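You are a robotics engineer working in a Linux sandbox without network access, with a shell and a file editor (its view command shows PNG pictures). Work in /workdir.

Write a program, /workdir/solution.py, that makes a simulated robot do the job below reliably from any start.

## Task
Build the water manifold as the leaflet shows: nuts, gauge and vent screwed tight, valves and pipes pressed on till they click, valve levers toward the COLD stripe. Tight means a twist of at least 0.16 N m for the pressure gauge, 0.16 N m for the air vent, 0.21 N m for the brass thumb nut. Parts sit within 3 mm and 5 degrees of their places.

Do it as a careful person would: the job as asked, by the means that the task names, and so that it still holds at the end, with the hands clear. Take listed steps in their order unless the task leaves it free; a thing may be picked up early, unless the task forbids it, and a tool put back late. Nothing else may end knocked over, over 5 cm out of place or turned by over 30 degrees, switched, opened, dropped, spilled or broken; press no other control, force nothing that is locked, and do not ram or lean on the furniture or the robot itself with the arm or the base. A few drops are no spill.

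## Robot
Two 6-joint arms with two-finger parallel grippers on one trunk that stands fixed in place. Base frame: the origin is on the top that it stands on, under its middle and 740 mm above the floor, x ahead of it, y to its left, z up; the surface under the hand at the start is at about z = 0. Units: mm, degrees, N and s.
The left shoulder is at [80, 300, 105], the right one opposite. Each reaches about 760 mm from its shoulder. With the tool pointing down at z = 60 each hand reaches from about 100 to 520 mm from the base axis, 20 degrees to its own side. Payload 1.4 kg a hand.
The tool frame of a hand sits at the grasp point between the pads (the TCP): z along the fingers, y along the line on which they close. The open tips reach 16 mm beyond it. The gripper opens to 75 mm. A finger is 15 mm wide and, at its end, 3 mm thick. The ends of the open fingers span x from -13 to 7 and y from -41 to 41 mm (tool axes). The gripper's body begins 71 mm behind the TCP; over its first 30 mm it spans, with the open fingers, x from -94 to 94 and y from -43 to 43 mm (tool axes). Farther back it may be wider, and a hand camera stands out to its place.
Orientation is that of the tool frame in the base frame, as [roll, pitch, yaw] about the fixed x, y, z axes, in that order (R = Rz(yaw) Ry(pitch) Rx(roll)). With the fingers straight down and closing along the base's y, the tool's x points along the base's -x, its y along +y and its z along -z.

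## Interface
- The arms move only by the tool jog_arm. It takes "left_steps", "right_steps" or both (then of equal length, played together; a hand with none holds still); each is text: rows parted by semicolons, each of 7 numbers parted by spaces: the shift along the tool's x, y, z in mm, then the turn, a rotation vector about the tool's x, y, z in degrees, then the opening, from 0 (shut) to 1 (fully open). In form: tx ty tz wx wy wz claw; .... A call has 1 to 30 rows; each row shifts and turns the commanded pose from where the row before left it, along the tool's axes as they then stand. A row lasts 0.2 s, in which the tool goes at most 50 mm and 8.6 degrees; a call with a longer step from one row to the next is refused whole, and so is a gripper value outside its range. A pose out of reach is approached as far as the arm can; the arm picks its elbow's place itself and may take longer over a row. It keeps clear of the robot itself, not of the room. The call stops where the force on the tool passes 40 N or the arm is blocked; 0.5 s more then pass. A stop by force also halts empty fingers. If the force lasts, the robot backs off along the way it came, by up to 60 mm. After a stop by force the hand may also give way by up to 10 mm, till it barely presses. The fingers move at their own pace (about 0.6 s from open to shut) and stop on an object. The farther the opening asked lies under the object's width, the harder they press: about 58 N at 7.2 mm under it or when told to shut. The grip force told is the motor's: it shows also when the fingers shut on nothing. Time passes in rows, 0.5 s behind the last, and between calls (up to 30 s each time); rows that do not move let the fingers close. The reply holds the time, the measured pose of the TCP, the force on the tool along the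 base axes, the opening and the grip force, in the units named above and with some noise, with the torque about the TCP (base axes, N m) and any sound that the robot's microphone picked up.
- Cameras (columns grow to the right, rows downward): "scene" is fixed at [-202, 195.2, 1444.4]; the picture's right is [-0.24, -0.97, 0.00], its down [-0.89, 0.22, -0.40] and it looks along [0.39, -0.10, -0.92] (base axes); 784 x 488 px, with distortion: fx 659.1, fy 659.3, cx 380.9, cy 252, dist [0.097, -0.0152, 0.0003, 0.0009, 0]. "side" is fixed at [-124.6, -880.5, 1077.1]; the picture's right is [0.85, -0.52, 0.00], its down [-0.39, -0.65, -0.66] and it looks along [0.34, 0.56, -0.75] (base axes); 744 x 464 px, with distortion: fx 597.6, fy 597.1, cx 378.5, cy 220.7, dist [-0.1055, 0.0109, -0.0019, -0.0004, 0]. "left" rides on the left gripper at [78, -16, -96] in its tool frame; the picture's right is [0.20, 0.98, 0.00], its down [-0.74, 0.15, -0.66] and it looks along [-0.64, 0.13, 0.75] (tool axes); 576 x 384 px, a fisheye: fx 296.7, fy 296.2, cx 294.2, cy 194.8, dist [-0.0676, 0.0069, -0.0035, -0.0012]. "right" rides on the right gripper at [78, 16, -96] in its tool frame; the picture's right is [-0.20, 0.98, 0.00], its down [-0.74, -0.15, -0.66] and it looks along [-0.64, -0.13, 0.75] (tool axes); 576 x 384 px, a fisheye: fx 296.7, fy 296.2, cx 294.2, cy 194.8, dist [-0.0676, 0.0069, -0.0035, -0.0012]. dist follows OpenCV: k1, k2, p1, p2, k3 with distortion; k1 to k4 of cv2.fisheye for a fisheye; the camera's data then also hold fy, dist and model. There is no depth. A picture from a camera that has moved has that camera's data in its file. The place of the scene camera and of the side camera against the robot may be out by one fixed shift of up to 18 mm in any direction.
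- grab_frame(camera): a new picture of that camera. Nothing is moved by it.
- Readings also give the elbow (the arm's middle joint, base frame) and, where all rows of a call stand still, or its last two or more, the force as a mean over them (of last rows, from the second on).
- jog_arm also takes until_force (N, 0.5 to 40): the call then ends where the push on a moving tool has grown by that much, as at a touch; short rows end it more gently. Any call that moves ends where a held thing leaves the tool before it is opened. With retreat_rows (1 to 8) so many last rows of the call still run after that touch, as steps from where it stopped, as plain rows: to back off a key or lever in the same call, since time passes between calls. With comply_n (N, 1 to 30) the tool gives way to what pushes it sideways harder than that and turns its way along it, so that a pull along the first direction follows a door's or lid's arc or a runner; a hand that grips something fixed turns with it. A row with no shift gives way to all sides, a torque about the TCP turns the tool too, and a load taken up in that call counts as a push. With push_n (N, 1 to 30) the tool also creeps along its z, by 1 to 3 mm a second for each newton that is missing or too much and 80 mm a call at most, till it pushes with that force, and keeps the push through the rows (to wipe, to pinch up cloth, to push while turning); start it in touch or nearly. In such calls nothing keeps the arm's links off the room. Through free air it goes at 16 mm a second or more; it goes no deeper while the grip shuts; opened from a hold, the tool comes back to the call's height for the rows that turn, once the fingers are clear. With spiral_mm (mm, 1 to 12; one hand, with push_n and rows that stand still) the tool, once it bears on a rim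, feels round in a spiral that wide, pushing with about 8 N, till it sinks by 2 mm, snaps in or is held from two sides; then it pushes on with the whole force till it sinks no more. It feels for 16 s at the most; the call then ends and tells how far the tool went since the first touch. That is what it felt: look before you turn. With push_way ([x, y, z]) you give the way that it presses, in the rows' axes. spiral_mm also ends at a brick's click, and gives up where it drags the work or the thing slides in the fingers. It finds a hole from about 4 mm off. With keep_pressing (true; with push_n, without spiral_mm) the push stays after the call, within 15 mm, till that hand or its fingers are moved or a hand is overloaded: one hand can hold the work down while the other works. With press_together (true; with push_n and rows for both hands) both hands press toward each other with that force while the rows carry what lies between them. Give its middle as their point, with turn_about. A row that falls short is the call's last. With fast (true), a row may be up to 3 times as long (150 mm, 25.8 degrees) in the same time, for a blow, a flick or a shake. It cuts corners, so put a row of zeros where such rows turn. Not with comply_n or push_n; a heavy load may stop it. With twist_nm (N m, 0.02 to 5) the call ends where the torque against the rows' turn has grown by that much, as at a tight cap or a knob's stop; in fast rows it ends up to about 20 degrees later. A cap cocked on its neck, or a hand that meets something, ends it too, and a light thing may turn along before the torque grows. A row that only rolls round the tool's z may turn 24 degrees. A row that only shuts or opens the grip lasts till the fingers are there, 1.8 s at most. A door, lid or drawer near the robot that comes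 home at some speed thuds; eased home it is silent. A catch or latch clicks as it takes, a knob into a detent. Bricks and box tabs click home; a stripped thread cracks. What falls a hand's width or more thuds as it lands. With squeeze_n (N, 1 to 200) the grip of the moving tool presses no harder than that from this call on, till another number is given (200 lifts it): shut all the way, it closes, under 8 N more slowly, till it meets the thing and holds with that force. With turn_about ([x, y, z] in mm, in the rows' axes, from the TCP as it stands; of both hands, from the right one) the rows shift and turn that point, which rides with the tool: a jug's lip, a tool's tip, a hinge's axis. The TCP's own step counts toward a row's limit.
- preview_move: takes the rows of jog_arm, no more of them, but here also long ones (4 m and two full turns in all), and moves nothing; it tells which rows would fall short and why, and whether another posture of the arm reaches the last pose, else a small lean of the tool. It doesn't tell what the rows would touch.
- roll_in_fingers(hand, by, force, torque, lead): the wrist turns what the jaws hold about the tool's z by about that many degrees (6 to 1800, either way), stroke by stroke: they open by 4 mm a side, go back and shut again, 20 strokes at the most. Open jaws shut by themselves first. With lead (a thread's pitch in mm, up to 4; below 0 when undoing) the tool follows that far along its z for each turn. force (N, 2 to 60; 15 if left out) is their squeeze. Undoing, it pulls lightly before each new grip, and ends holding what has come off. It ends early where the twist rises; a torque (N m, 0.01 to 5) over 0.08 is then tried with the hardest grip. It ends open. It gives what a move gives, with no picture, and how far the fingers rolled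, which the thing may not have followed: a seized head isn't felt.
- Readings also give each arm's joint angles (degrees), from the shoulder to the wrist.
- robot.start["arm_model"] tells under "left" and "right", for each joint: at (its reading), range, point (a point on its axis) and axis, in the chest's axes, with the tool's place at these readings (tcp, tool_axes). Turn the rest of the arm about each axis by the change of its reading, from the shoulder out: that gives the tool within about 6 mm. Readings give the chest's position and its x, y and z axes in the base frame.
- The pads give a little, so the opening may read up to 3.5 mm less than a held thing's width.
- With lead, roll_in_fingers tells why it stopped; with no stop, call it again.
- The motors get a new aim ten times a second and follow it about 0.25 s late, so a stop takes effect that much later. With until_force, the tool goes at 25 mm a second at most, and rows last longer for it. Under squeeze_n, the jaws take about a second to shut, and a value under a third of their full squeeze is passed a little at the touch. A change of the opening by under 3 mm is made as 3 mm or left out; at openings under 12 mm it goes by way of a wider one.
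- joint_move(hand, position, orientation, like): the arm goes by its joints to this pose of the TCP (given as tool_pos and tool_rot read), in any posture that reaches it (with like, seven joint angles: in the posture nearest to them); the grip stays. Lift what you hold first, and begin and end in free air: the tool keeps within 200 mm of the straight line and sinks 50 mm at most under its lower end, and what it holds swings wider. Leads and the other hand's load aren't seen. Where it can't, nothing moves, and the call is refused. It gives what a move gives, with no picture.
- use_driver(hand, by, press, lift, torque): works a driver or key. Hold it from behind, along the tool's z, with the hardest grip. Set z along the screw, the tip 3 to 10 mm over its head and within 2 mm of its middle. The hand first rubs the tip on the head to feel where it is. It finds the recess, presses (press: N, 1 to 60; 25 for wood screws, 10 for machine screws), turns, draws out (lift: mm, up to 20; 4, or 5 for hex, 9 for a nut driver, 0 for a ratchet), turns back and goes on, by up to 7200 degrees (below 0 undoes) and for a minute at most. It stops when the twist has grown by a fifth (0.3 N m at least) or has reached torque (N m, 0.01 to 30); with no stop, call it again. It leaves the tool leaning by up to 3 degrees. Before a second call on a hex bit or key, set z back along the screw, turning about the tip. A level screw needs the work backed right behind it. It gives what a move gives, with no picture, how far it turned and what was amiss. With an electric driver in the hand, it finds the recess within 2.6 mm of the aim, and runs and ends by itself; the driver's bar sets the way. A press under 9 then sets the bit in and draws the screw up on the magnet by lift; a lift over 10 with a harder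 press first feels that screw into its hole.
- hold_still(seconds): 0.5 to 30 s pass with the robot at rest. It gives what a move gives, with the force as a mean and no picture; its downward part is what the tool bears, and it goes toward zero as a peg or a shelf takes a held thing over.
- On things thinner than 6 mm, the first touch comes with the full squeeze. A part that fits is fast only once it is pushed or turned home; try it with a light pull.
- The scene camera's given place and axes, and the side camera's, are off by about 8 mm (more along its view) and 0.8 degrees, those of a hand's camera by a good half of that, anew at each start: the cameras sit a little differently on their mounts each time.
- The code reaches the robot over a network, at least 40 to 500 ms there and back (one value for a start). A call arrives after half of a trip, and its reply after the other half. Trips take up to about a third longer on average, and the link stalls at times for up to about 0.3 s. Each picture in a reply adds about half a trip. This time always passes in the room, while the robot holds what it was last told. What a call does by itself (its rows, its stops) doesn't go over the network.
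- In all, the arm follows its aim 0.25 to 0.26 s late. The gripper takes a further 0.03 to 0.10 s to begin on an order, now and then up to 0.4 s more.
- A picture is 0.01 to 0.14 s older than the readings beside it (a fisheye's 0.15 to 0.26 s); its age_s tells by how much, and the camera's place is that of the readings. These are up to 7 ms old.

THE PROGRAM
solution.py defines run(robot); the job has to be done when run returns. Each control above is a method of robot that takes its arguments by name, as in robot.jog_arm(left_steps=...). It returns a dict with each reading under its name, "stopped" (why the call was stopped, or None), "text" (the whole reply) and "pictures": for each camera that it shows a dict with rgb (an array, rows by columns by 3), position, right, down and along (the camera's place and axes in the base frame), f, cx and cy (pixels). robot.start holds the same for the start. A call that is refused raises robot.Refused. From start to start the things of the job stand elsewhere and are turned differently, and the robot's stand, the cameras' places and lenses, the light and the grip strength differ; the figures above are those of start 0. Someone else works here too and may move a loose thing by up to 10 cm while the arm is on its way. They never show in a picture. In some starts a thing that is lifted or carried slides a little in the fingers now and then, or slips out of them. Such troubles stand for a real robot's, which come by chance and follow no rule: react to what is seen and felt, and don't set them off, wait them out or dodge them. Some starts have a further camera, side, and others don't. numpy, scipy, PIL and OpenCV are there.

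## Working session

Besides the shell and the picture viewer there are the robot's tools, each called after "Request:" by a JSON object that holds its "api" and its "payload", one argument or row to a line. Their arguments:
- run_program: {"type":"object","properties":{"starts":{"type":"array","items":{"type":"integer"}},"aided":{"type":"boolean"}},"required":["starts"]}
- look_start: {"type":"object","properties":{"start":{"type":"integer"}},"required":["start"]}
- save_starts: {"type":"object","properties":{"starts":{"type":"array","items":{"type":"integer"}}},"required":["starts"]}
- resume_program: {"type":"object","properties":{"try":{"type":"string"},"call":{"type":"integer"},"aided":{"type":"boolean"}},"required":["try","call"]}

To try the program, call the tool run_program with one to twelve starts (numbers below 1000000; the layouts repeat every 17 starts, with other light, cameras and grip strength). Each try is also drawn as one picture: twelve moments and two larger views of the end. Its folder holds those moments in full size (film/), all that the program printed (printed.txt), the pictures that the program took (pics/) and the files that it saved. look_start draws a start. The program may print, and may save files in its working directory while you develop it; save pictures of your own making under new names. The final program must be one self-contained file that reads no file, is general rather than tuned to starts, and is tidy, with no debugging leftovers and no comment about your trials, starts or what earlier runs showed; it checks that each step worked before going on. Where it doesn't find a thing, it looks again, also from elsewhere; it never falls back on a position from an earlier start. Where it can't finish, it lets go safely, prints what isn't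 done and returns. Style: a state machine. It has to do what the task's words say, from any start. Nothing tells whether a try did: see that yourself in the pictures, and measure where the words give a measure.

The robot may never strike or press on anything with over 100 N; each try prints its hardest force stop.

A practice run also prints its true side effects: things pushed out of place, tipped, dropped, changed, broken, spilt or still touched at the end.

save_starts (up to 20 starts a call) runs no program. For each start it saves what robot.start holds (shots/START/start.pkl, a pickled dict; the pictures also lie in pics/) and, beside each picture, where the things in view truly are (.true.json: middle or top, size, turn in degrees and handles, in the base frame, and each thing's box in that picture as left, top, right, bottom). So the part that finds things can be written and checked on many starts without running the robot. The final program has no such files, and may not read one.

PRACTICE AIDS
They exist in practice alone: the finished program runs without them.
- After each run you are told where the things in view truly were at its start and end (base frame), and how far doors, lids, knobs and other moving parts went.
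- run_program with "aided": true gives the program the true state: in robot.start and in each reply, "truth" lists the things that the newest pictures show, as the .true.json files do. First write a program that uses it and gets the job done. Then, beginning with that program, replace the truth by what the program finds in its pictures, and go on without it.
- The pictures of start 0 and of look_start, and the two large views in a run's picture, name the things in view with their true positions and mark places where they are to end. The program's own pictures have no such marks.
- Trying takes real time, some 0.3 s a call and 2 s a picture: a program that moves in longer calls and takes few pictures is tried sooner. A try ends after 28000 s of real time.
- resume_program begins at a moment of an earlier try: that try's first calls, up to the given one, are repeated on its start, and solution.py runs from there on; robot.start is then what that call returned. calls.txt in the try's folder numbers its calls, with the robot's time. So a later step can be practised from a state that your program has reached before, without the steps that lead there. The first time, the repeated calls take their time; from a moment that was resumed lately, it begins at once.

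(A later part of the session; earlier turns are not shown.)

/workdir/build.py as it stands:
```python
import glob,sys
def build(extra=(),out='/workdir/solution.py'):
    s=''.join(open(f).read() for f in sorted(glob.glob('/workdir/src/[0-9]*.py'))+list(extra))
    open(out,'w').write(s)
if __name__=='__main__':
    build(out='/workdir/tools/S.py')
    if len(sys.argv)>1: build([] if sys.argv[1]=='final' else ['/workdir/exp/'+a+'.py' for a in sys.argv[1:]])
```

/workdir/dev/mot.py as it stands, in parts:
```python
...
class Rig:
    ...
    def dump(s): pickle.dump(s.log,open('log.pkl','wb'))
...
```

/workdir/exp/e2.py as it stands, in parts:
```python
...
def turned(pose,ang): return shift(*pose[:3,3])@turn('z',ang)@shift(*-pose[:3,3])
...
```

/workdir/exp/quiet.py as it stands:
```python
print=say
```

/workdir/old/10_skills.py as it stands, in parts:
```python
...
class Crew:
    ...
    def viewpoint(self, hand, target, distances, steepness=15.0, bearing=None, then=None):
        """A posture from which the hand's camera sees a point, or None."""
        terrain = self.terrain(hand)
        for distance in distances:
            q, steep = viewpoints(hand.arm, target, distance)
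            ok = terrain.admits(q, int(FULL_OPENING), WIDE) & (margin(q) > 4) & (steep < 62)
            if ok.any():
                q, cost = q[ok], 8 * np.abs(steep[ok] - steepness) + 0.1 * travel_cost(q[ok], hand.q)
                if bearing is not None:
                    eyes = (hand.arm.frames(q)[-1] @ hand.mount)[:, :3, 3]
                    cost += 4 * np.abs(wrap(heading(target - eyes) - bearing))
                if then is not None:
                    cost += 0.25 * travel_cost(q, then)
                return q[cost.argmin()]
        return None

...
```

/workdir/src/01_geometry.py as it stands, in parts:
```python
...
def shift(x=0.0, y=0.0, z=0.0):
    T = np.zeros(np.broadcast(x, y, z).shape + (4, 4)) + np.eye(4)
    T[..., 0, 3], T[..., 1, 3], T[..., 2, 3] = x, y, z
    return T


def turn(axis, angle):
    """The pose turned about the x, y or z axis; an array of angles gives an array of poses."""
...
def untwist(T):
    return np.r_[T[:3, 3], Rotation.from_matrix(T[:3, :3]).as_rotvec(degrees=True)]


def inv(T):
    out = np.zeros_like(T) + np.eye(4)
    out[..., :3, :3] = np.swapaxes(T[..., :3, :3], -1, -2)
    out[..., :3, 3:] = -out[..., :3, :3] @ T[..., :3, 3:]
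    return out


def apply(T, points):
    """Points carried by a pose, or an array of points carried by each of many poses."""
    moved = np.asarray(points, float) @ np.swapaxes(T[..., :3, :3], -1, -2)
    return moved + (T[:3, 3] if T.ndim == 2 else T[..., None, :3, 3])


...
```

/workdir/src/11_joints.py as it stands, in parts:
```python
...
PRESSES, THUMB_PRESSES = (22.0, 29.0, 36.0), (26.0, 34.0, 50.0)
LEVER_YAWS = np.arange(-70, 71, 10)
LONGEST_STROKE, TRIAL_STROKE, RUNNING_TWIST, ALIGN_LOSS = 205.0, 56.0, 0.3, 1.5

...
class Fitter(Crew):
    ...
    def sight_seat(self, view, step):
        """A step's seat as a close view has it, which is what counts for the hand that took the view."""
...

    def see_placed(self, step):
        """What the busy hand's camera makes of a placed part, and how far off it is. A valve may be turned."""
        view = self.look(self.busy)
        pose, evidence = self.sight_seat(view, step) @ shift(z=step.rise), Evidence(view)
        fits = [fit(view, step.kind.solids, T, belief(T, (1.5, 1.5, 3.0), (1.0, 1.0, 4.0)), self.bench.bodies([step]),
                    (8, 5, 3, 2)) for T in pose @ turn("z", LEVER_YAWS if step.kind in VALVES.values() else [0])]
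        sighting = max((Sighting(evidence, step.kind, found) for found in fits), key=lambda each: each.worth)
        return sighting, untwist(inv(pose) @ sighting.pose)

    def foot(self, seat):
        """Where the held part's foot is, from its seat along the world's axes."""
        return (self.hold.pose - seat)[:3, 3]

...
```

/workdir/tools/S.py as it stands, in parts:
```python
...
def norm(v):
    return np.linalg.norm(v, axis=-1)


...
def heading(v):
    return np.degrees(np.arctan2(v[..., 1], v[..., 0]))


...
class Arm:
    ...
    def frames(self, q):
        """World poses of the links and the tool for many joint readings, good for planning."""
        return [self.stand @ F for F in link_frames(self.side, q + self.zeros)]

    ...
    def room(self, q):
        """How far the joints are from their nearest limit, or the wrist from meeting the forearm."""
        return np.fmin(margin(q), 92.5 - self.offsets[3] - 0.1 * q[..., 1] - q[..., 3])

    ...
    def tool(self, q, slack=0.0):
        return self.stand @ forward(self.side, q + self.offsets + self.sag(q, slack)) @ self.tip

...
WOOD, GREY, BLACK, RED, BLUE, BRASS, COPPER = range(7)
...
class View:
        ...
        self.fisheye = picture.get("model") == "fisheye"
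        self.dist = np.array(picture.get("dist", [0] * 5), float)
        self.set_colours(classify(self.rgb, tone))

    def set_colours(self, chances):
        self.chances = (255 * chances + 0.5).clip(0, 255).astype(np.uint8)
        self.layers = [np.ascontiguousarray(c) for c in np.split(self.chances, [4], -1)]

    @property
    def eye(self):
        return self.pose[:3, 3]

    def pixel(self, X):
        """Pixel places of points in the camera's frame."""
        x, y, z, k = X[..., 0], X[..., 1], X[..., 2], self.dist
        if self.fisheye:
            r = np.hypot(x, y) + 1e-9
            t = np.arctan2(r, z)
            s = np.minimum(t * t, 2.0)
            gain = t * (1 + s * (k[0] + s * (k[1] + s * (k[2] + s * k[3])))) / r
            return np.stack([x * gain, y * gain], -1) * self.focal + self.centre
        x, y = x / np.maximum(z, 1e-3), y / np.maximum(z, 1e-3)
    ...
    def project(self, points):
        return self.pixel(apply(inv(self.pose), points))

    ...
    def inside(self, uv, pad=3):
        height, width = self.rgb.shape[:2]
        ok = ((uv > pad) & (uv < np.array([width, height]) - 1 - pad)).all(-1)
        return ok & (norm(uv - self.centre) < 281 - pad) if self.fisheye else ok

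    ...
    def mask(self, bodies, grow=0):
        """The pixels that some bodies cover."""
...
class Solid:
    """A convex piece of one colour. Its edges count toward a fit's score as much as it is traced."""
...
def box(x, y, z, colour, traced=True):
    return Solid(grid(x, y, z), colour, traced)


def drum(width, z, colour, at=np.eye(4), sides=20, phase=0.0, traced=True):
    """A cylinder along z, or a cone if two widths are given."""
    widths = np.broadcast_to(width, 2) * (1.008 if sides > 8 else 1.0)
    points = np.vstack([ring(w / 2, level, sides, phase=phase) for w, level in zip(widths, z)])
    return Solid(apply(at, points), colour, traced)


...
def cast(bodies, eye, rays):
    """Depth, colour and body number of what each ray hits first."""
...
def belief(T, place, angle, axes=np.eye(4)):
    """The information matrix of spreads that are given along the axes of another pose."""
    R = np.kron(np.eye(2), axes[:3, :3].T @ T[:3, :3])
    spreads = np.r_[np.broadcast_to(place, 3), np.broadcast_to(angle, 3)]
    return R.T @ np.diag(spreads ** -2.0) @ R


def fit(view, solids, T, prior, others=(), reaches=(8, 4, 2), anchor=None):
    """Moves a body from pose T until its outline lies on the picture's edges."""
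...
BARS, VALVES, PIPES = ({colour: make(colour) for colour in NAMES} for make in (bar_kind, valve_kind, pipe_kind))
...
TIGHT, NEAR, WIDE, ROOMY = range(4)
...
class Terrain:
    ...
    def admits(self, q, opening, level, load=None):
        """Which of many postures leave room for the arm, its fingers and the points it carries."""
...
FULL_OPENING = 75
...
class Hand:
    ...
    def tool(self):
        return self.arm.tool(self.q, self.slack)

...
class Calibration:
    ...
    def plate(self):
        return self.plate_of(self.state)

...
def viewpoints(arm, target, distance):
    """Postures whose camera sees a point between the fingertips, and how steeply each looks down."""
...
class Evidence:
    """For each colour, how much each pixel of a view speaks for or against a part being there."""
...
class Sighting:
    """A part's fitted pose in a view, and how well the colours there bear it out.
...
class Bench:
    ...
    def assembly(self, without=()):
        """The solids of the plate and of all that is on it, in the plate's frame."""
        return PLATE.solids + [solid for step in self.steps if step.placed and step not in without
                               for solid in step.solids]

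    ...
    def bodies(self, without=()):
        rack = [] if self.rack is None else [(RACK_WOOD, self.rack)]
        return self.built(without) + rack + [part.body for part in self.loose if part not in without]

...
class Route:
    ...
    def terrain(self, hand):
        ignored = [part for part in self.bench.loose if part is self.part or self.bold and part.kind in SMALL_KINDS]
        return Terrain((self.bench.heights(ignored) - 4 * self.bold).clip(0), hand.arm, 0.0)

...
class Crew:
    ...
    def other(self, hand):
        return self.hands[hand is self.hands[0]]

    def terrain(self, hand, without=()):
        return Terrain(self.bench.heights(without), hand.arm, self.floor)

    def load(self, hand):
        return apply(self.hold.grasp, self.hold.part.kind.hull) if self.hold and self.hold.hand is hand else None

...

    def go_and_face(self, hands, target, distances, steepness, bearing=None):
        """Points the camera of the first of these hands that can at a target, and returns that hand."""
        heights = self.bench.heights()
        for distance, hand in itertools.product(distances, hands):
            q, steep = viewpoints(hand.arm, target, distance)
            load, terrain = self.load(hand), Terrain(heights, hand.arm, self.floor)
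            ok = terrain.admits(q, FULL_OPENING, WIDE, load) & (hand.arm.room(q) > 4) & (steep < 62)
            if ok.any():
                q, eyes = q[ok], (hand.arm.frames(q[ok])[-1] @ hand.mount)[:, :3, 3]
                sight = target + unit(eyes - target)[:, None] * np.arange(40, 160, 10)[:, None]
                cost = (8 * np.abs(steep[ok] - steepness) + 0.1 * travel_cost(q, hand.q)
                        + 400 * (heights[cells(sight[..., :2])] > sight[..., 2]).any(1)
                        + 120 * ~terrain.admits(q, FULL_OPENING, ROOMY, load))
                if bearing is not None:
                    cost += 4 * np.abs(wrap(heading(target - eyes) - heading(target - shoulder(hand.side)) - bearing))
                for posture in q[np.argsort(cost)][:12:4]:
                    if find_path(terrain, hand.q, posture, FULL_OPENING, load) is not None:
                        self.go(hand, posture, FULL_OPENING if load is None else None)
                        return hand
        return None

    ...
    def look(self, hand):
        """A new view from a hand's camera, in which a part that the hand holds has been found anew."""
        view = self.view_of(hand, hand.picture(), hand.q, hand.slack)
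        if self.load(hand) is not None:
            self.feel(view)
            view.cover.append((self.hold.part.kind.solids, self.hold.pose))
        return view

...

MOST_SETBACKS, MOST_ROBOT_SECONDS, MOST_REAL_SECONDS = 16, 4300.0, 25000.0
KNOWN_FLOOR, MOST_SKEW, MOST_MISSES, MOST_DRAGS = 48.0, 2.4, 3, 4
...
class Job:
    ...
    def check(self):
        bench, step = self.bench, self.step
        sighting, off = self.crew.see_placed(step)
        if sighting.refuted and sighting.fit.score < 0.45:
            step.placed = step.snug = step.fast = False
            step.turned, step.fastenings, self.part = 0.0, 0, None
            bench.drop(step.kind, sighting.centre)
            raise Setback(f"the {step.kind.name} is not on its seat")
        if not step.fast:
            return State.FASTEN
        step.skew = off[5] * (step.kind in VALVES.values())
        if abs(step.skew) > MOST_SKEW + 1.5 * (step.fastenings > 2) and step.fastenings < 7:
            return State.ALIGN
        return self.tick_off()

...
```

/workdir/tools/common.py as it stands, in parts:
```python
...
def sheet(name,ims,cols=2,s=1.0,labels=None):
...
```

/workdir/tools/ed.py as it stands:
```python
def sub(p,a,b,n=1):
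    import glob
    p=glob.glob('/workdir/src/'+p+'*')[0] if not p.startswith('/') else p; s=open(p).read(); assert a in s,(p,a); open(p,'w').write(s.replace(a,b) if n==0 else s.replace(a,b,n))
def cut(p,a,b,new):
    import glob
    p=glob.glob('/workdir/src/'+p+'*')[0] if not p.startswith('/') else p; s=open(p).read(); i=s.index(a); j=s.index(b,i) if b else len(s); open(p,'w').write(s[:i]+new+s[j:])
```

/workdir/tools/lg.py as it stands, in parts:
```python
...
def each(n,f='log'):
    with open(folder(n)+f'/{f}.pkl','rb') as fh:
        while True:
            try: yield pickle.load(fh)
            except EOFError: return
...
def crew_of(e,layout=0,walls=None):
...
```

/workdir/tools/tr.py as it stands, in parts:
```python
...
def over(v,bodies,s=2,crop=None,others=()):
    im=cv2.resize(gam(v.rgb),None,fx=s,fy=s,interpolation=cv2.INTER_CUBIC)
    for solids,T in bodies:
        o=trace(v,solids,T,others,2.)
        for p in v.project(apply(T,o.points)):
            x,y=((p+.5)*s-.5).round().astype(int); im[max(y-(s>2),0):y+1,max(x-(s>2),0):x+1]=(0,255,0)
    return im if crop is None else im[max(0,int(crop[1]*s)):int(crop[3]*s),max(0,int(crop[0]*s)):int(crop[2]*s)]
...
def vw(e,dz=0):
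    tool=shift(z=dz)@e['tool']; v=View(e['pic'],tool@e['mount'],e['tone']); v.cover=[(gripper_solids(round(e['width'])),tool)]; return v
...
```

```bash
cd /workdir; cat tools/ed.py; cat > /tmp/e1.py <<'E'
import sys; sys.path.insert(0,'/workdir/tools')
from ed import *
sub('10','''    def go_and_face(self, hands, target, distances, steepness, bearing=None):
        """Points the camera of the first of these hands that can at a target, and returns that hand."""
''','''    def go_and_face(self, hands, target, distances, steepness, bearing=None, suits=lambda eyes: True):
        """Points the camera of the first of these hands that can at a target, and returns that hand."""
''')
sub('10','''            ok = terrain.admits(q, FULL_OPENING, WIDE, load) & (hand.arm.room(q) > 4) & (steep < 62)
            if ok.any():
                q, eyes = q[ok], (hand.arm.frames(q[ok])[-1] @ hand.mount)[:, :3, 3]
''','''            eyes = (hand.arm.frames(q)[-1] @ hand.mount)[:, :3, 3]
            ok = terrain.admits(q, FULL_OPENING, WIDE, load) & (hand.arm.room(q) > 4) & (steep < 62) & suits(eyes)
            if ok.any():
                q, eyes = q[ok], eyes[ok]
''')
cut('11','    def see_placed(self, step):','    def foot(self, seat):','''    def sight_placed(self, step):
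        """What the busy hand's camera makes of a placed part, and how far off it is. A valve may be turned."""
        view = self.look(self.busy)
        pose, evidence = self.sight_seat(view, step) @ shift(z=step.rise), Evidence(view)

        def sighted(T):
            prior = belief(T, (1.5, 1.5, 3.0), (1.0, 1.0, 4.0))
            found = fit(view, step.kind.solids, T, prior, self.bench.bodies([step]), (8, 5, 3, 2))
            return Sighting(evidence, step.kind, found)

        sighting = max(map(sighted, pose @ turn("z", LEVER_YAWS if step.levered else [0])), key=lambda each: each.worth)
        if step.levered:
            sighting = sighted(pose @ turn("z", untwist(inv(pose) @ sighting.pose)[5]))
        return sighting, untwist(inv(pose) @ sighting.pose)

    def see_placed(self, step):
        """The best sighting of a placed part and how far off it is, from more sides if it shows poorly.

        The turn of a lever shows truly only from its front.
        """
        seat, hands = self.bench.plate @ step.seat, [self.busy, self.other(self.busy)]

        def suits(eyes):
            x, y = apply(inv(seat), eyes).T[:2]
            return (-y > np.maximum(1.3 * np.abs(x), 45)) | (not (step.levered and step.fast))

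        def look_from(bearing):
            return self.go_and_face(hands, apply(seat, step.kind.middle), (200, 240, 290), 25, bearing, suits)

        if not suits((self.busy.tool @ self.busy.mount)[:3, 3]):
            look_from(None)
        looks = [self.sight_placed(step)]
        for bearing in (0, 90, -90):
            if looks[-1][0].fit.score < MADE_OUT and look_from(bearing):
                looks.append(self.sight_placed(step))
        return max(looks, key=lambda look: look[0].fit.score)

''')
sub('11','''LEVER_YAWS = np.arange(-70, 71, 10)
''','''LEVER_YAWS, MADE_OUT = np.arange(-70, 71, 10), 0.45
''')
sub('08','''    @property
    def rise(self):''','''    @property
    def levered(self):
        return self.kind in VALVES.values()

    @property
    def rise(self):''')
sub('12','''        if sighting.refuted and sighting.fit.score < 0.45:''','''        if sighting.fit.score < (MADE_OUT if sighting.refuted else 0.25):''')
sub('12','''off[5] * (step.kind in VALVES.values())''','''off[5] * step.levered''')
sub('12','''MOST_SETBACKS, MOST_ROBOT_SECONDS, MOST_REAL_SECONDS = 16,''','''MOST_SETBACKS, MOST_ROBOT_SECONDS, MOST_REAL_SECONDS = 24,''')
E
python /tmp/e1.py && python build.py && sed -n '/def sight_placed/,/def foot/p' src/11_joints.py; cat src/01_geometry.py | sed -n '/def apply/,/^def /p'
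```

```text
def sub(p,a,b,n=1):
    import glob
    p=glob.glob('/workdir/src/'+p+'*')[0] if not p.startswith('/') else p; s=open(p).read(); assert a in s,(p,a); open(p,'w').write(s.replace(a,b) if n==0 else s.replace(a,b,n))
def cut(p,a,b,new):
    import glob
    p=glob.glob('/workdir/src/'+p+'*')[0] if not p.startswith('/') else p; s=open(p).read(); i=s.index(a); j=s.index(b,i) if b else len(s); open(p,'w').write(s[:i]+new+s[j:])
    def sight_placed(self, step):
        """What the busy hand's camera makes of a placed part, and how far off it is. A valve may be turned."""
        view = self.look(self.busy)
        pose, evidence = self.sight_seat(view, step) @ shift(z=step.rise), Evidence(view)

        def sighted(T):
            prior = belief(T, (1.5, 1.5, 3.0), (1.0, 1.0, 4.0))
            found = fit(view, step.kind.solids, T, prior, self.bench.bodies([step]), (8, 5, 3, 2))
            return Sighting(evidence, step.kind, found)

        sighting = max(map(sighted, pose @ turn("z", LEVER_YAWS if step.levered else [0])), key=lambda each: each.worth)
        if step.levered:
            sighting = sighted(pose @ turn("z", untwist(inv(pose) @ sighting.pose)[5]))
        return sighting, untwist(inv(pose) @ sighting.pose)

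    def see_placed(self, step):
        """The best sighting of a placed part and how far off it is, from more sides if it shows poorly.

        The turn of a lever shows truly only from its front.
        """
        seat, hands = self.bench.plate @ step.seat, [self.busy, self.other(self.busy)]

        def suits(eyes):
            x, y = apply(inv(seat), eyes).T[:2]
            return (-y > np.maximum(1.3 * np.abs(x), 45)) | (not (step.levered and step.fast))

        def look_from(bearing):
            return self.go_and_face(hands, apply(seat, step.kind.middle), (200, 240, 290), 25, bearing, suits)

        if not suits((self.busy.tool @ self.busy.mount)[:3, 3]):
            look_from(None)
        looks = [self.sight_placed(step)]
        for bearing in (0, 90, -90):
            if looks[-1][0].fit.score < MADE_OUT and look_from(bearing):
                looks.append(self.sight_placed(step))
        return max(looks, key=lambda look: look[0].fit.score)

    def foot(self, seat):
def apply(T, points):
    """Points carried by a pose, or an array of points carried by each of many poses."""
    moved = np.asarray(points, float) @ np.swapaxes(T[..., :3, :3], -1, -2)
    return moved + (T[:3, 3] if T.ndim == 2 else T[..., None, :3, 3])


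def gap(A, B):
```

```bash
cd /workdir; cat > tools/t128.py <<'E'
from lg import *
import pickle,time
E2=pickle.load(open('/workdir/dev/levers2.pkl','rb'))
for e in E2:
    C=crew_of(e); st=C.bench.steps[e['step']]; seat=C.bench.plate@st.seat
    def suits(eyes):
        x,y=apply(inv(seat),eyes).T[:2]; return -y>np.maximum(1.3*np.abs(x),45)
    eye=(C.busy.tool@C.busy.mount)[:3,3]
    if suits(eye): continue
    v=vw(e); C.look=lambda h:v
    s,off=C.sight_placed(st)
    got=[]; C.go=lambda hand,q,o=None: got.append((hand.name,apply(inv(seat),(hand.arm.tool(q,0)@hand.mount)[:3,3]).round().tolist()))
    t=time.time(); C.go_and_face([C.busy,C.other(C.busy)],apply(seat,st.kind.middle),(200,240,290),25,None,suits)
    print(e['run'],e['n'],e['step'],st.fast,e['hand'],apply(inv(seat),eye).round(),'yaw',off[5].round(1),got,round(time.time()-t,1))
E
cat > tools/t129.py <<'E'
from lg import *
import pickle,time
R=[]
for e in pickle.load(open('/workdir/dev/levers.pkl','rb')):
    if e.get('hold'): continue
    for k,tr in e['tr'].items():
        if not e['steps'][k][0] or e['steps'][k+6][0]: continue
        C=crew_of(e); st=C.bench.steps[k]; seat=C.bench.plate@st.seat; v=vw(e); C.look=lambda h:v
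        x,y,z=apply(inv(seat),v.eye)
        if not v.inside(v.project(apply(seat,st.kind.middle)),40): continue
        try: s,off=C.sight_placed(st)
        except Setback: continue
        R.append((-y>max(1.3*abs(x),45),off[5]-tr,s.fit.score,norm([x,y,z-28]),tr))
R=np.array(R,float)
for f in (1,0):
    a=R[(R[:,0]==f)&(R[:,2]>.45)]; print(f,len(a),'err sd',a[:,1].std().round(2),'mean',a[:,1].mean().round(2),'worst',np.sort(abs(a[:,1]))[-4:].round(1),'dist',a[:,3].min().round(),a[:,3].max().round())
E
cd tools; (timeout 560 python t128.py > /tmp/o128 2>&1 & timeout 560 python t129.py > /tmp/o129 2>&1; wait); cat /tmp/o128 /tmp/o129
```

```text
022_start340 88 9 True left [-102.  -27.  163.] yaw -0.1 [('left', [-47.0, -99.0, 201.0])] 0.1
022_start342 113 9 True left [-77. -22. 177.] yaw -0.5 [('left', [-41.0, -96.0, 198.0])] 0.2
022_start342 135 11 True left [-75. -27. 174.] yaw -1.0 [('left', [-54.0, -72.0, 205.0])] 0.1
022_start343 152 13 False right [ 70. -38. 191.] yaw -1.4 [('right', [46.0, -74.0, 218.0])] 0.1
022_start343 154 13 False right [ 70. -39. 190.] yaw -1.7 [('right', [46.0, -74.0, 218.0])] 0.1
022_start343 156 13 False right [ 70. -40. 190.] yaw -1.6 [('right', [73.0, -104.0, 196.0])] 0.1
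022_start344 125 10 True left [-102.  -28.  158.] yaw 8.8 [('left', [-57.0, -107.0, 193.0])] 0.1
022_start344 136 11 True left [-83. -24. 176.] yaw 0.0 [('left', [-30.0, -104.0, 201.0])] 0.1
022_start355 80 9 True left [-83. -19. 175.] yaw -1.4 [('left', [-42.0, -94.0, 200.0])] 0.2
022_start355 90 10 True left [-98. -23. 159.] yaw 0.4 [('left', [-65.0, -95.0, 192.0])] 0.1
022_start355 120 13 True right [ 91. -27. 165.] yaw -1.8 [('right', [66.0, -91.0, 197.0])] 0.1
023_start365 116 8 True right [-80.  13. 181.] yaw -0.1 [('right', [-50.0, -81.0, 214.0])] 0.3
023_start365 126 10 True left [104.  12. 155.] yaw -9.0 [('left', [-40.0, -57.0, 219.0])] 0.2
023_start365 140 9 True right [-84.  14. 178.] yaw 1.7 [('right', [-47.0, -80.0, 215.0])] 0.2
023_start365 142 9 True right [-101.   13.  164.] yaw -9.6 [('right', [-47.0, -80.0, 215.0])] 0.1
023_start365 144 9 True right [-98.  13. 164.] yaw 1.8 [('right', [-47.0, -80.0, 215.0])] 0.2
023_start366 106 10 True left [ 83.  12. 171.] yaw 0.3 [('left', [50.0, -83.0, 204.0])] 0.1
023_start366 136 13 True left [ 84.  14. 173.] yaw -3.9 [('left', [29.0, -55.0, 218.0])] 0.1
023_start366 138 13 True left [ 85.  10. 170.] yaw 0.6 [('left', [29.0, -55.0, 218.0])] 0.1
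023_start366 148 12 True left [ 81.  10. 172.] yaw -0.5 [('left', [30.0, -53.0, 218.0])] 0.2
023_start367 118 10 True left [ 88.   5. 178.] yaw -1.3 [] 0.1
023_start367 145 13 True left [ 87.  10. 177.] yaw -4.8 [] 0.1
023_start367 147 13 True left [ 28. -38. 198.] yaw 4.3 [] 0.1
1 53 err sd 1.28 mean 0.06 worst [1.2 1.2 5.9 6. ] dist 153.0 280.0
0 18 err sd 0.66 mean -0.36 worst [1.  1.1 1.3 2. ] dist 156.0 192.0
```

```bash
cd /workdir/tools; cat > t130.py <<'E'
from lg import *
import pickle,time
ims=[];lab=[]
for e in pickle.load(open('/workdir/dev/levers.pkl','rb')):
    if e.get('hold'): continue
    for k,tr in e['tr'].items():
        if not e['steps'][k][0] or e['steps'][k+6][0]: continue
        C=crew_of(e); st=C.bench.steps[k]; seat=C.bench.plate@st.seat; v=vw(e); C.look=lambda h:v
        x,y,z=apply(inv(seat),v.eye)
        if not v.inside(v.project(apply(seat,st.kind.middle)),40): continue
        try: s,off=C.sight_placed(st)
        except Setback: continue
        if abs(off[5]-tr)>2.5 or z>215:
            print(e['run'],e['n'],e['step'],k,'truth',tr,'got',off[5].round(1),'fit',round(s.fit.score,2),np.round([x,y,z]))
            if abs(off[5]-tr)>2.5:
                c=v.project(apply(s.pose,[0,-8,28])); crop=(c[0]-60,max(0,c[1]-60),c[0]+60,max(0,c[1]-60)+120); ims.append(over(v,[(st.kind.solids,s.pose)],4,crop)); lab.append(f"{e['run']} {e['n']} {tr} {off[5]:.1f}")
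sheet('a',ims[:6],3,1,lab)
E2=pickle.load(open('/workdir/dev/levers2.pkl','rb'))
for e in E2:
    if e['run'].endswith('367') and e['n'] in(118,145):
        C=crew_of(e); st=C.bench.steps[e['step']]; seat=C.bench.plate@st.seat; c=apply(seat,st.kind.middle); print('seat',c.round(),heading(seat[:3,1]).round())
        for d in (170,200,240,290,350,420):
            for hand in C.hands:
                q,steep=viewpoints(hand.arm,c,d); eyes=(hand.arm.frames(q)[-1]@hand.mount)[:,:3,3]; T=C.terrain(hand)
                ok=T.admits(q,FULL_OPENING,WIDE,None)&(hand.arm.room(q)>4)&(steep<62); x,y,z=apply(inv(seat),eyes[ok]).T
                if ok.any(): i=np.argmax(-y-1.0*abs(x)); print('  ',d,hand.name,ok.sum(),np.round([x[i],y[i],z[i]]))
E
python t130.py
```

```text
020_start300 62 8 8 truth 20.0 got 19.3 fit 0.69 [  7. -83. 215.]
020_start304 88 11 8 truth 0.0 got 6.0 fit 0.68 [ -16. -167.  160.]
020_start310 122 12 9 truth 0.0 got 5.9 fit 0.63 [ -15. -168.  156.]
021_start327 123 18 9 truth 0.0 got -0.2 fit 0.64 [ -54. -190.  227.]
seat [239. 208.  76.] -159.0
   170 left 267 [-11. -62. 191.]
   170 right 78 [-22. -32. 194.]
   200 left 120 [-17. -19. 229.]
   200 right 95 [-27. -37. 224.]
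   240 left 16 [ -3.  74. 257.]
   240 right 92 [-81. -88. 238.]
   290 right 55 [-46.  40. 311.]
   350 right 41 [-56.  50. 369.]
   420 right 25 [ -9. 217. 384.]
seat [309. 234.  76.] -159.0
   170 left 304 [  1. -63. 191.]
   170 right 21 [ 10.  14. 197.]
   200 left 147 [ -0. -20. 230.]
   200 right 34 [-28.  29. 223.]
   240 left 84 [ 70. -50. 256.]
   240 right 53 [-34.  36. 262.]
   290 left 15 [  1. 168. 264.]
   290 right 60 [-41.  45. 311.]
   350 right 48 [ 10. 179. 325.]
   420 right 28 [-153.   94.  406.]
```

View /workdir/v/a.png

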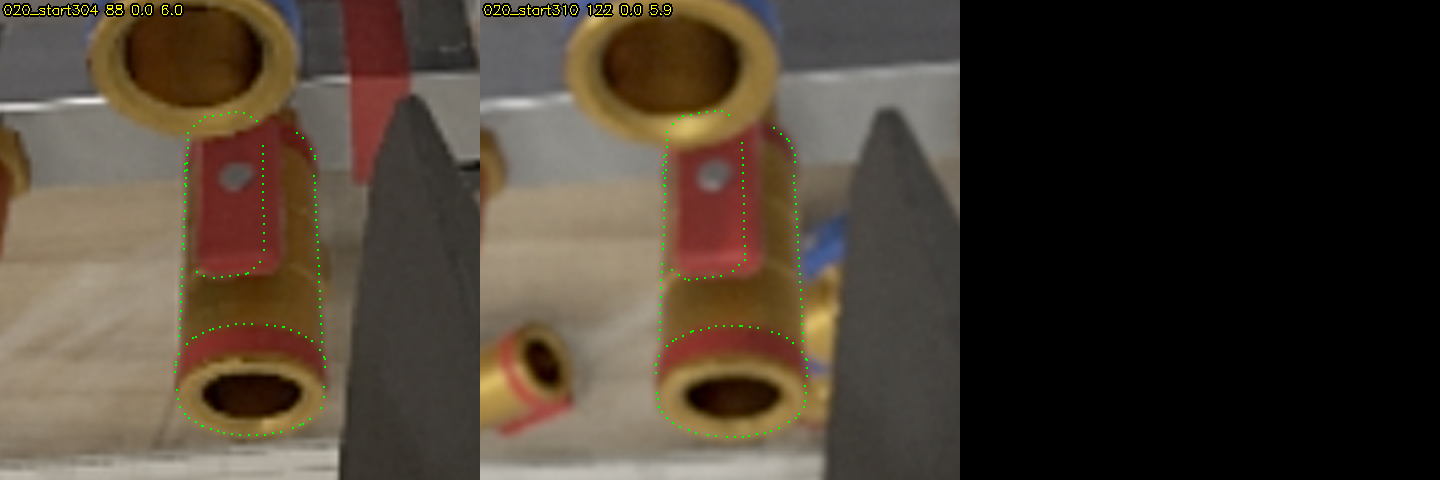

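```bash
cd /workdir/tools; cat > t131.py <<'E'
from lg import *
import pickle,time
for e in pickle.load(open('/workdir/dev/levers.pkl','rb')):
    k={('020_start304',88):8,('020_start310',122):9}.get((e['run'],e['n']))
    if not k: continue
    C=crew_of(e); st=C.bench.steps[k]; v=vw(e); pose=C.sight_seat(v,st); ev=Evidence(v); print([x[0] for x in e['steps']], untwist(inv(C.bench.plate@st.seat)@pose))
    for y in (-20,-10,-5,0,5,10,20):
        T=pose@turn('z',y); f=fit(v,st.kind.solids,T,belief(T,(1.5,1.5,3.0),(1,1,4)),C.bench.bodies([st]),(8,5,3,2)); S=Sighting(ev,st.kind,f)
        print(y,untwist(inv(pose)@f.pose).round(1),round(f.score,3),f.count,round(S.support),round(S.worth))
E
python t131.py
```

```text
[True, True, False, False, False, False, False, False, True, False, False, True, False, False, False, False, False, False, False, False] [ 0.03  0.05  0.72 -0.02  0.26  0.02]
-20 [ -0.    0.    0.3   0.1  -0.1 -19.4] 0.455 74 636 132
-10 [ 0.1 -0.1  0.2 -0.1 -0.1 -4.9] 0.579 91 923 310
-5 [ 0.  -0.2  0.3 -0.  -0.1 -3.9] 0.63 89 930 369
0 [-0.  -0.   0.  -0.1 -0.2 -0.7] 0.632 77 941 376
5 [-0.  -0.1  0.3 -0.  -0.1  6. ] 0.656 88 921 396
10 [-0.1  0.   0.2 -0.  -0.1  6.4] 0.674 86 919 417
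20 [-0.  -0.   0.1 -0.   0.  20. ] 0.513 88 657 173
[True, True, False, False, False, False, False, False, False, True, False, False, True, False, False, False, False, False, False, False] [-0.12 -0.6  -0.14 -0.08  0.17 -0.05]
-20 [  0.1  -0.1   0.7   0.3   0.2 -18.6] 0.43 81 552 102
-10 [-0.  -0.1  0.6  0.2  0.2 -9.5] 0.494 85 748 183
-5 [-0.  -0.2  0.7  0.3  0.1 -3.8] 0.542 79 870 255
0 [-0.1 -0.1  0.6  0.2  0.4  0. ] 0.593 88 888 312
5 [-0.3 -0.1  0.4  0.1  0.3  1.7] 0.524 86 882 242
10 [-0.1 -0.1  0.5  0.1  0.1  6.7] 0.638 82 885 361
20 [ 0.1 -0.1  0.7  0.2  0.  19.8] 0.467 77 632 138
```

```bash
cd /workdir/tools; cat > t132.py <<'E'
from lg import *
import pickle,time,sys
YAWS=np.arange(-70,70.1,1.0)
SWEEP=[drum(54,(10,46),WOOD,sides=8)]
def lever_turn(view,kind,pose,others,soft=0.03):
    *body,stem,lever=kind.solids
    pixels=np.argwhere(view.mask([(SWEEP,pose)]))
    rays=view.rays(pixels[:,::-1])
    depth,behind,_=cast([(body,pose),*view.cover,*others],view.eye,rays)
    ch=view.chances[tuple(pixels.T)]/255
    votes=(ch[:,lever.colour]+0.5*ch[:,COPPER]*(lever.colour==RED)*(behind==BRASS)-0.5)*(behind!=lever.colour)
    sc=np.array([votes[cast([([lever],T)],view.eye,rays)[0]<depth].sum() for T in pose@turn('z',YAWS)])
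    w=np.exp((sc-sc.max())/(soft*abs(sc.max())+1))
    return w@YAWS/w.sum(),sc.max()
def both(e,k):
    C=crew_of(e); st=C.bench.steps[k]; seat=C.bench.plate@st.seat; v=vw(e); C.look=lambda h:v
    x,y,z=apply(inv(seat),v.eye)
    if not v.inside(v.project(apply(seat,st.kind.middle)),40): return
    try: s,off=C.sight_placed(st)
    except Setback: return
    if s.fit.score<.45: return
    pose=s.pose@turn('z',-off[5]); t=time.time()
    r,m=lever_turn(v,st.kind,pose,[(C.bench.assembly([st]),pose@inv(st.seat))])
    return (-y>max(1.3*abs(x),45),k>=11,off[5],r,m,time.time()-t,x,y,z)
if __name__=='__main__':
  R=[]
  if sys.argv[1]=='a':
    for e in pickle.load(open('/workdir/dev/levers.pkl','rb')):
        if e.get('hold'): continue
        for k,tr in e['tr'].items():
            if not e['steps'][k][0] or e['steps'][k+6][0]: continue
            b=both(e,k)
            if b: R.append((tr,*b))
    R=np.array(R,float)
    for f in (1,0):
      for bl in (0,1):
        a=R[(R[:,1]==f)&(R[:,2]==bl)]
        for j in (3,4):
            d=a[:,j]-a[:,0]; print('front',f,'blue',bl,len(a),'edge' if j==3 else 'area','sd',d.std().round(2),'mean',d.mean().round(2),'worst',np.sort(abs(d))[-4:].round(1))
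    print(R[:,6].mean())
  else:
    for e in pickle.load(open('/workdir/dev/levers2.pkl','rb')):
        b=both(e,e['step'])
        if b:
            R.append(b)
            if not b[0] or abs(b[2]-b[3])>1.5: print(e['run'],e['n'],e['step'],np.round(np.array(b,float),1))
    R=np.array(R,float); a=R[R[:,0]==1]; print('front: edge sd',a[:,2].std(),'area sd',a[:,3].std(),'diff',(a[:,2]-a[:,3]).mean(),(a[:,2]-a[:,3]).std())
E
(timeout 570 python t132.py a > /tmp/oa 2>&1 & timeout 570 python t132.py b > /tmp/ob 2>&1; wait); cat /tmp/oa /tmp/ob
```

```text
front 1 blue 0 32 edge sd 1.57 mean 0.22 worst [1.2 1.2 5.9 6. ]
front 1 blue 0 32 area sd 0.66 mean -0.2 worst [1.2 1.3 1.5 1.7]
front 1 blue 1 21 edge sd 0.51 mean -0.19 worst [0.8 0.8 1.1 1.1]
front 1 blue 1 21 area sd 0.45 mean -0.1 worst [0.7 0.7 0.8 1. ]
front 0 blue 0 9 edge sd 0.88 mean -0.33 worst [0.7 1.  1.3 2. ]
front 0 blue 0 9 area sd 1.94 mean 1.14 worst [1.1 3.2 3.9 4.3]
front 0 blue 1 9 edge sd 0.3 mean -0.4 worst [0.4 0.4 0.6 1.1]
front 0 blue 1 9 area sd 1.76 mean -0.42 worst [1.4 1.9 2.2 4.2]
0.12415473897692184
022_start340 88 9 [   0.     0.    -0.1    2.4  215.7    0.1 -101.6  -26.9  162.5]
022_start341 118 10 [  1.    0.    3.9   2.  428.6   0.1  10.2 -94.7 156.3]
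022_start342 113 9 [  0.    0.   -0.5   2.  192.    0.2 -77.  -21.7 176.9]
022_start342 135 11 [  0.    1.   -1.    1.9 136.4   0.2 -75.  -26.6 174.1]
022_start343 152 13 [  0.    1.   -1.4  -2.2 169.6   0.1  70.4 -38.4 190.7]
022_start343 154 13 [  0.    1.   -1.7  -2.1 165.8   0.1  70.3 -39.1 190.3]
022_start343 156 13 [  0.    1.   -1.6  -2.3 164.5   0.1  69.9 -40.1 190.3]
022_start344 125 10 [   0.     0.     8.8    6.1  223.2    0.2 -102.   -27.6  157.5]
022_start344 127 10 [   1.     0.    -4.2   -5.7  488.1    0.1  -21.1 -111.9  138.6]
022_start344 129 10 [   1.     0.    -4.5   -2.8  487.2    0.2  -21.6 -111.7  138.6]
022_start344 136 11 [  0.    1.    0.    1.8  91.3   0.2 -83.5 -24.4 175.6]
022_start355 80 9 [  0.    0.   -1.4   0.6 204.2   0.1 -82.9 -18.7 174.8]
022_start355 90 10 [  0.    0.    0.4   2.3 216.1   0.1 -97.8 -23.1 158.7]
022_start355 120 13 [  0.    1.   -1.8  -3.2 145.6   0.1  91.2 -26.6 165.1]
023_start363 114 10 [  1.    0.    2.6   0.8 408.2   0.1  15.7 -98.2 161.2]
023_start365 116 8 [  0.    0.   -0.1  -3.2 171.4   0.1 -80.   12.6 181.5]
023_start365 126 10 [  0.    0.   -9.   -0.1 213.    0.1 104.1  12.1 155.2]
023_start365 140 9 [  0.    0.    1.7  -3.  169.2   0.1 -83.6  13.8 178.4]
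023_start365 142 9 [   0.     0.    -9.6   -8.3  225.4    0.1 -101.    12.8  163.5]
023_start365 144 9 [  0.    0.    1.8  -0.7 209.9   0.1 -98.1  12.5 164.4]
023_start366 106 10 [  0.    0.    0.3   3.  150.2   0.1  83.4  12.  171. ]
023_start366 136 13 [  0.    1.   -3.9  -3.5 142.7   0.1  84.1  13.5 173. ]
023_start366 138 13 [  0.    1.    0.6   1.6 114.6   0.1  84.5  10.2 169.9]
023_start366 148 12 [  0.    1.   -0.5  -3.3 131.4   0.1  81.   10.3 172.5]
023_start367 118 10 [  0.    0.   -1.3   0.5 192.1   0.1  88.2   5.4 177.9]
023_start367 145 13 [  0.    1.   -4.8  -5.5  92.9   0.1  86.6   9.7 176.6]
023_start367 147 13 [  0.    1.    4.3   4.3 129.2   0.1  28.5 -38.  197.8]
023_start369 94 8 [  1.    0.    2.7   1.  361.5   0.1  12.9 -96.1 166.4]
023_start371 143 11 [  1.    1.   -0.6   0.9 269.2   0.1 -23.1 -86.7 184.3]
023_start373 129 12 [  1.    1.    3.4   1.6 457.2   0.1  17.8 -91.7 153.2]
front: edge sd 1.2695065869107707 area sd 1.2903235490375529 diff 0.06028604305220979 0.67000806081553
```

```bash
cd /workdir/tools; cat > t133.py <<'E'
from lg import *
import pickle
SWEEP=[drum(56,(8,48),WOOD,sides=8)]
D=[]
def prep(e,k,tr):
    C=crew_of(e); st=C.bench.steps[k]; seat=C.bench.plate@st.seat; v=vw(e); C.look=lambda h:v
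    x,y,z=apply(inv(seat),v.eye)
    if not v.inside(v.project(apply(seat,st.kind.middle)),40): return
    front=-y>max(1.3*abs(x),45)
    if front and tr is None and rng.random()>.15: return
    try: s,off=C.sight_placed(st)
    except Setback: return
    if s.fit.score<.45: return
    pose=s.pose@turn('z',-off[5]); *body,stem,lever=st.kind.solids
    pixels=np.argwhere(v.mask([(SWEEP,pose)])); rays=v.rays(pixels[:,::-1])
    depth,behind,_=cast([(body,pose),*v.cover,(C.bench.assembly([st]),pose@inv(st.seat))],v.eye,rays)
    ch=v.chances[tuple(pixels.T)]/255
    y0=off[5] if tr is None else tr
    near=cast([([box((-14,14),(-30,-13),(6,50),RED)],pose@turn('z',y0))],v.eye,rays)[0]<1e8
    D.append(dict(name=(e['run'][-3:],e['n'],k),front=front,eye=v.eye,local=np.round([x,y,z]),pose=pose,rays=rays[near],depth=depth[near],behind=behind[near],ch=ch[near],colour=lever.colour,y0=y0,tr=tr,edge=off[5]))
rng=np.random.default_rng(0)
import sys
if sys.argv[1]=='a':
  for e in pickle.load(open('/workdir/dev/levers.pkl','rb')):
    if e.get('hold'): continue
    for k,tr in e['tr'].items():
        if e['steps'][k][0] and not e['steps'][k+6][0]: prep(e,k,tr)
else:
  for e in pickle.load(open('/workdir/dev/levers2.pkl','rb')): prep(e,e['step'],None)
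pickle.dump(D,open(f'/workdir/dev/leverD{sys.argv[1]}.pkl','wb'))
E
cat > t134.py <<'E'
from lg import *
import pickle
D=pickle.load(open('/workdir/dev/leverDa.pkl','rb'))+pickle.load(open('/workdir/dev/leverDb.pkl','rb'))
def shape(p):
    yo,yi,w,l,c,zc,r=p
    return Solid([(s*(x-d),y,zc+k*(z-d)) for s in(-1,1) for k in(-1,1) for y,d in((yo,r),(yo+r+.01,0),(yi-r-.01,0),(yi,r)) for x,z in((w,l-c),(w-c,l))],RED)
def scores(d,L,ys):
    votes=(d['ch'][:,d['colour']]+0.5*d['ch'][:,COPPER]*(d['colour']==RED)*(d['behind']==BRASS)-0.5)*(d['behind']!=d['colour'])
    return np.array([votes[cast([([L],T)],d['eye'],d['rays'])[0]<d['depth']].sum() for T in d['pose']@turn('z',ys)])
S=[d for d in D if not d['front']]+[d for d in D if d['front']][::3]
def total(p):
    L=shape(p); return sum(scores(d,L,d['y0']+(np.arange(-6,7,2.) if d['tr'] is None else np.array([0.]))).max() for d in S)
p=np.array([-24.2,-18.9,6,15.7,2.7,28,0.3]); best=total(p); print(len(S),best)
for step in (.6,.3,.15):
    for _ in range(2):
        for j in range(7):
            for s in(-1,1):
                while True:
                    q=p.copy(); q[j]+=s*step
                    if q[6]<0.05 or q[4]<.1 or 2*q[6]>q[1]-q[0]-.1: break
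                    t=total(q)
                    if t<=best: break
                    p,best=q,t
    print(p,best,flush=True)
for name,pp in(('old',[-24.2,-18.9,6,15.7,2.7,28,0.05]),('new',p)):
    L=shape(pp)
    for d in D:
        ys=d['y0']+np.arange(-14,14.1,1); sc=scores(d,L,ys); w=np.exp((sc-sc.max())/(.03*abs(sc.max())+1)); d[name]=w@ys/w.sum()
    for f in(1,0):
        a=np.array([d[name]-d['tr'] for d in D if d['front']==f and d['tr'] is not None]); print(name,f,a.std().round(2),a.mean().round(2),np.sort(abs(a))[-3:])
for d in D:
    if not d['front']: print(d['name'],d['local'],d['tr'],round(d['edge'],1),round(d['old'],1),round(d['new'],1))
E
(timeout 250 python t133.py a & timeout 250 python t133.py b; wait); timeout 320 python t134.py
```

```text
66 15155.409803921562
[-24.8 -18.9   6.6  16.3   1.5  28.    1.5] 16093.998039215685
[-24.8 -18.9   6.6  16.9   1.5  28.    1.5] 16258.476470588232
[-24.65 -19.05   6.75  17.05   1.5   28.15   1.5 ] 16318.545098039212
old 1 0.6 -0.16 [1.3  1.57 1.71]
old 0 2.01 0.36 [3.89 4.1  4.33]
new 1 0.64 -0.24 [1.38 1.39 1.87]
new 0 1.58 -0.29 [2.42 2.78 3.87]
('300', 112, 8) [-90. -66. 183.] 0.0 1.3 -0.7 -2.0
('300', 112, 11) [-90.   9. 183.] -20.0 -20.6 -17.8 -22.8
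('303', 60, 12) [-66.  32. 178.] -14.0 -15.1 -18.1 -17.9
('303', 61, 12) [-65. -72. 188.] -14.0 -14.1 -13.8 -14.6
('303', 102, 10) [-62. -68. 168.] -29.0 -28.3 -28.9 -29.1
('304', 86, 8) [  94. -106.  158.] 0.0 -0.3 0.4 1.0
('304', 86, 11) [ 94. -31. 158.] 42.0 41.6 40.9 41.0
('304', 120, 8) [100. -83. 164.] 0.0 -2.0 0.2 0.9
('304', 120, 11) [100.  -8. 164.] 1.0 0.6 2.4 2.4
('305', 111, 11) [-63. -27. 182.] 8.0 7.9 8.2 6.6
('307', 66, 12) [ 68. -31. 172.] 31.0 30.6 29.1 30.4
('309', 131, 11) [ 60. -50. 172.] 43.0 42.9 42.8 42.9
('310', 98, 9) [-93.  25. 159.] -29.0 -29.3 -25.1 -27.9
('310', 99, 9) [-73. -79. 166.] -29.0 -30.0 -30.1 -30.4
('311', 45, 12) [ 44. -54. 167.] 7.0 6.6 6.5 7.3
('311', 114, 10) [-85.  23. 159.] -30.0 -30.6 -25.7 -28.2
('311', 115, 10) [-66. -62. 183.] -30.0 -30.4 -30.0 -30.2
('324', 98, 8) [ 67. -76. 174.] -1.0 -1.4 2.3 1.4
('340', 88, 9) [-102.  -27.  163.] None -0.1 2.3 0.2
('342', 113, 9) [-77. -22. 177.] None -0.5 2.0 0.5
('342', 135, 11) [-75. -27. 174.] None -1.0 1.9 -0.3
('343', 152, 13) [ 70. -38. 191.] None -1.4 -2.1 -0.6
('343', 154, 13) [ 70. -39. 190.] None -1.7 -2.0 -0.3
('343', 156, 13) [ 70. -40. 190.] None -1.6 -2.3 -0.6
('344', 125, 10) [-102.  -28.  158.] None 8.8 6.0 4.7
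('344', 136, 11) [-83. -24. 176.] None 0.0 1.8 0.7
('355', 80, 9) [-83. -19. 175.] None -1.4 0.5 -0.5
('355', 90, 10) [-98. -23. 159.] None 0.4 2.1 1.7
('355', 120, 13) [ 91. -27. 165.] None -1.8 -3.3 -1.2
('365', 116, 8) [-80.  13. 181.] None -0.1 -3.2 -1.4
('365', 126, 10) [104.  12. 155.] None -9.0 -0.2 -2.3
('365', 140, 9) [-84.  14. 178.] None 1.7 -3.1 -1.1
('365', 142, 9) [-101.   13.  164.] None -9.6 -8.3 -6.9
('365', 144, 9) [-98.  13. 164.] None 1.8 -0.6 1.5
('366', 106, 10) [ 83.  12. 171.] None 0.3 3.0 2.3
('366', 136, 13) [ 84.  14. 173.] None -3.9 -3.4 -0.1
('366', 138, 13) [ 85.  10. 170.] None 0.6 1.6 7.0
('366', 148, 12) [ 81.  10. 172.] None -0.5 -3.2 0.4
('367', 118, 10) [ 88.   5. 178.] None -1.3 0.4 -1.2
('367', 145, 13) [ 87.  10. 177.] None -4.8 -5.5 -1.0
('367', 147, 13) [ 28. -38. 198.] None 4.3 4.3 5.4
```

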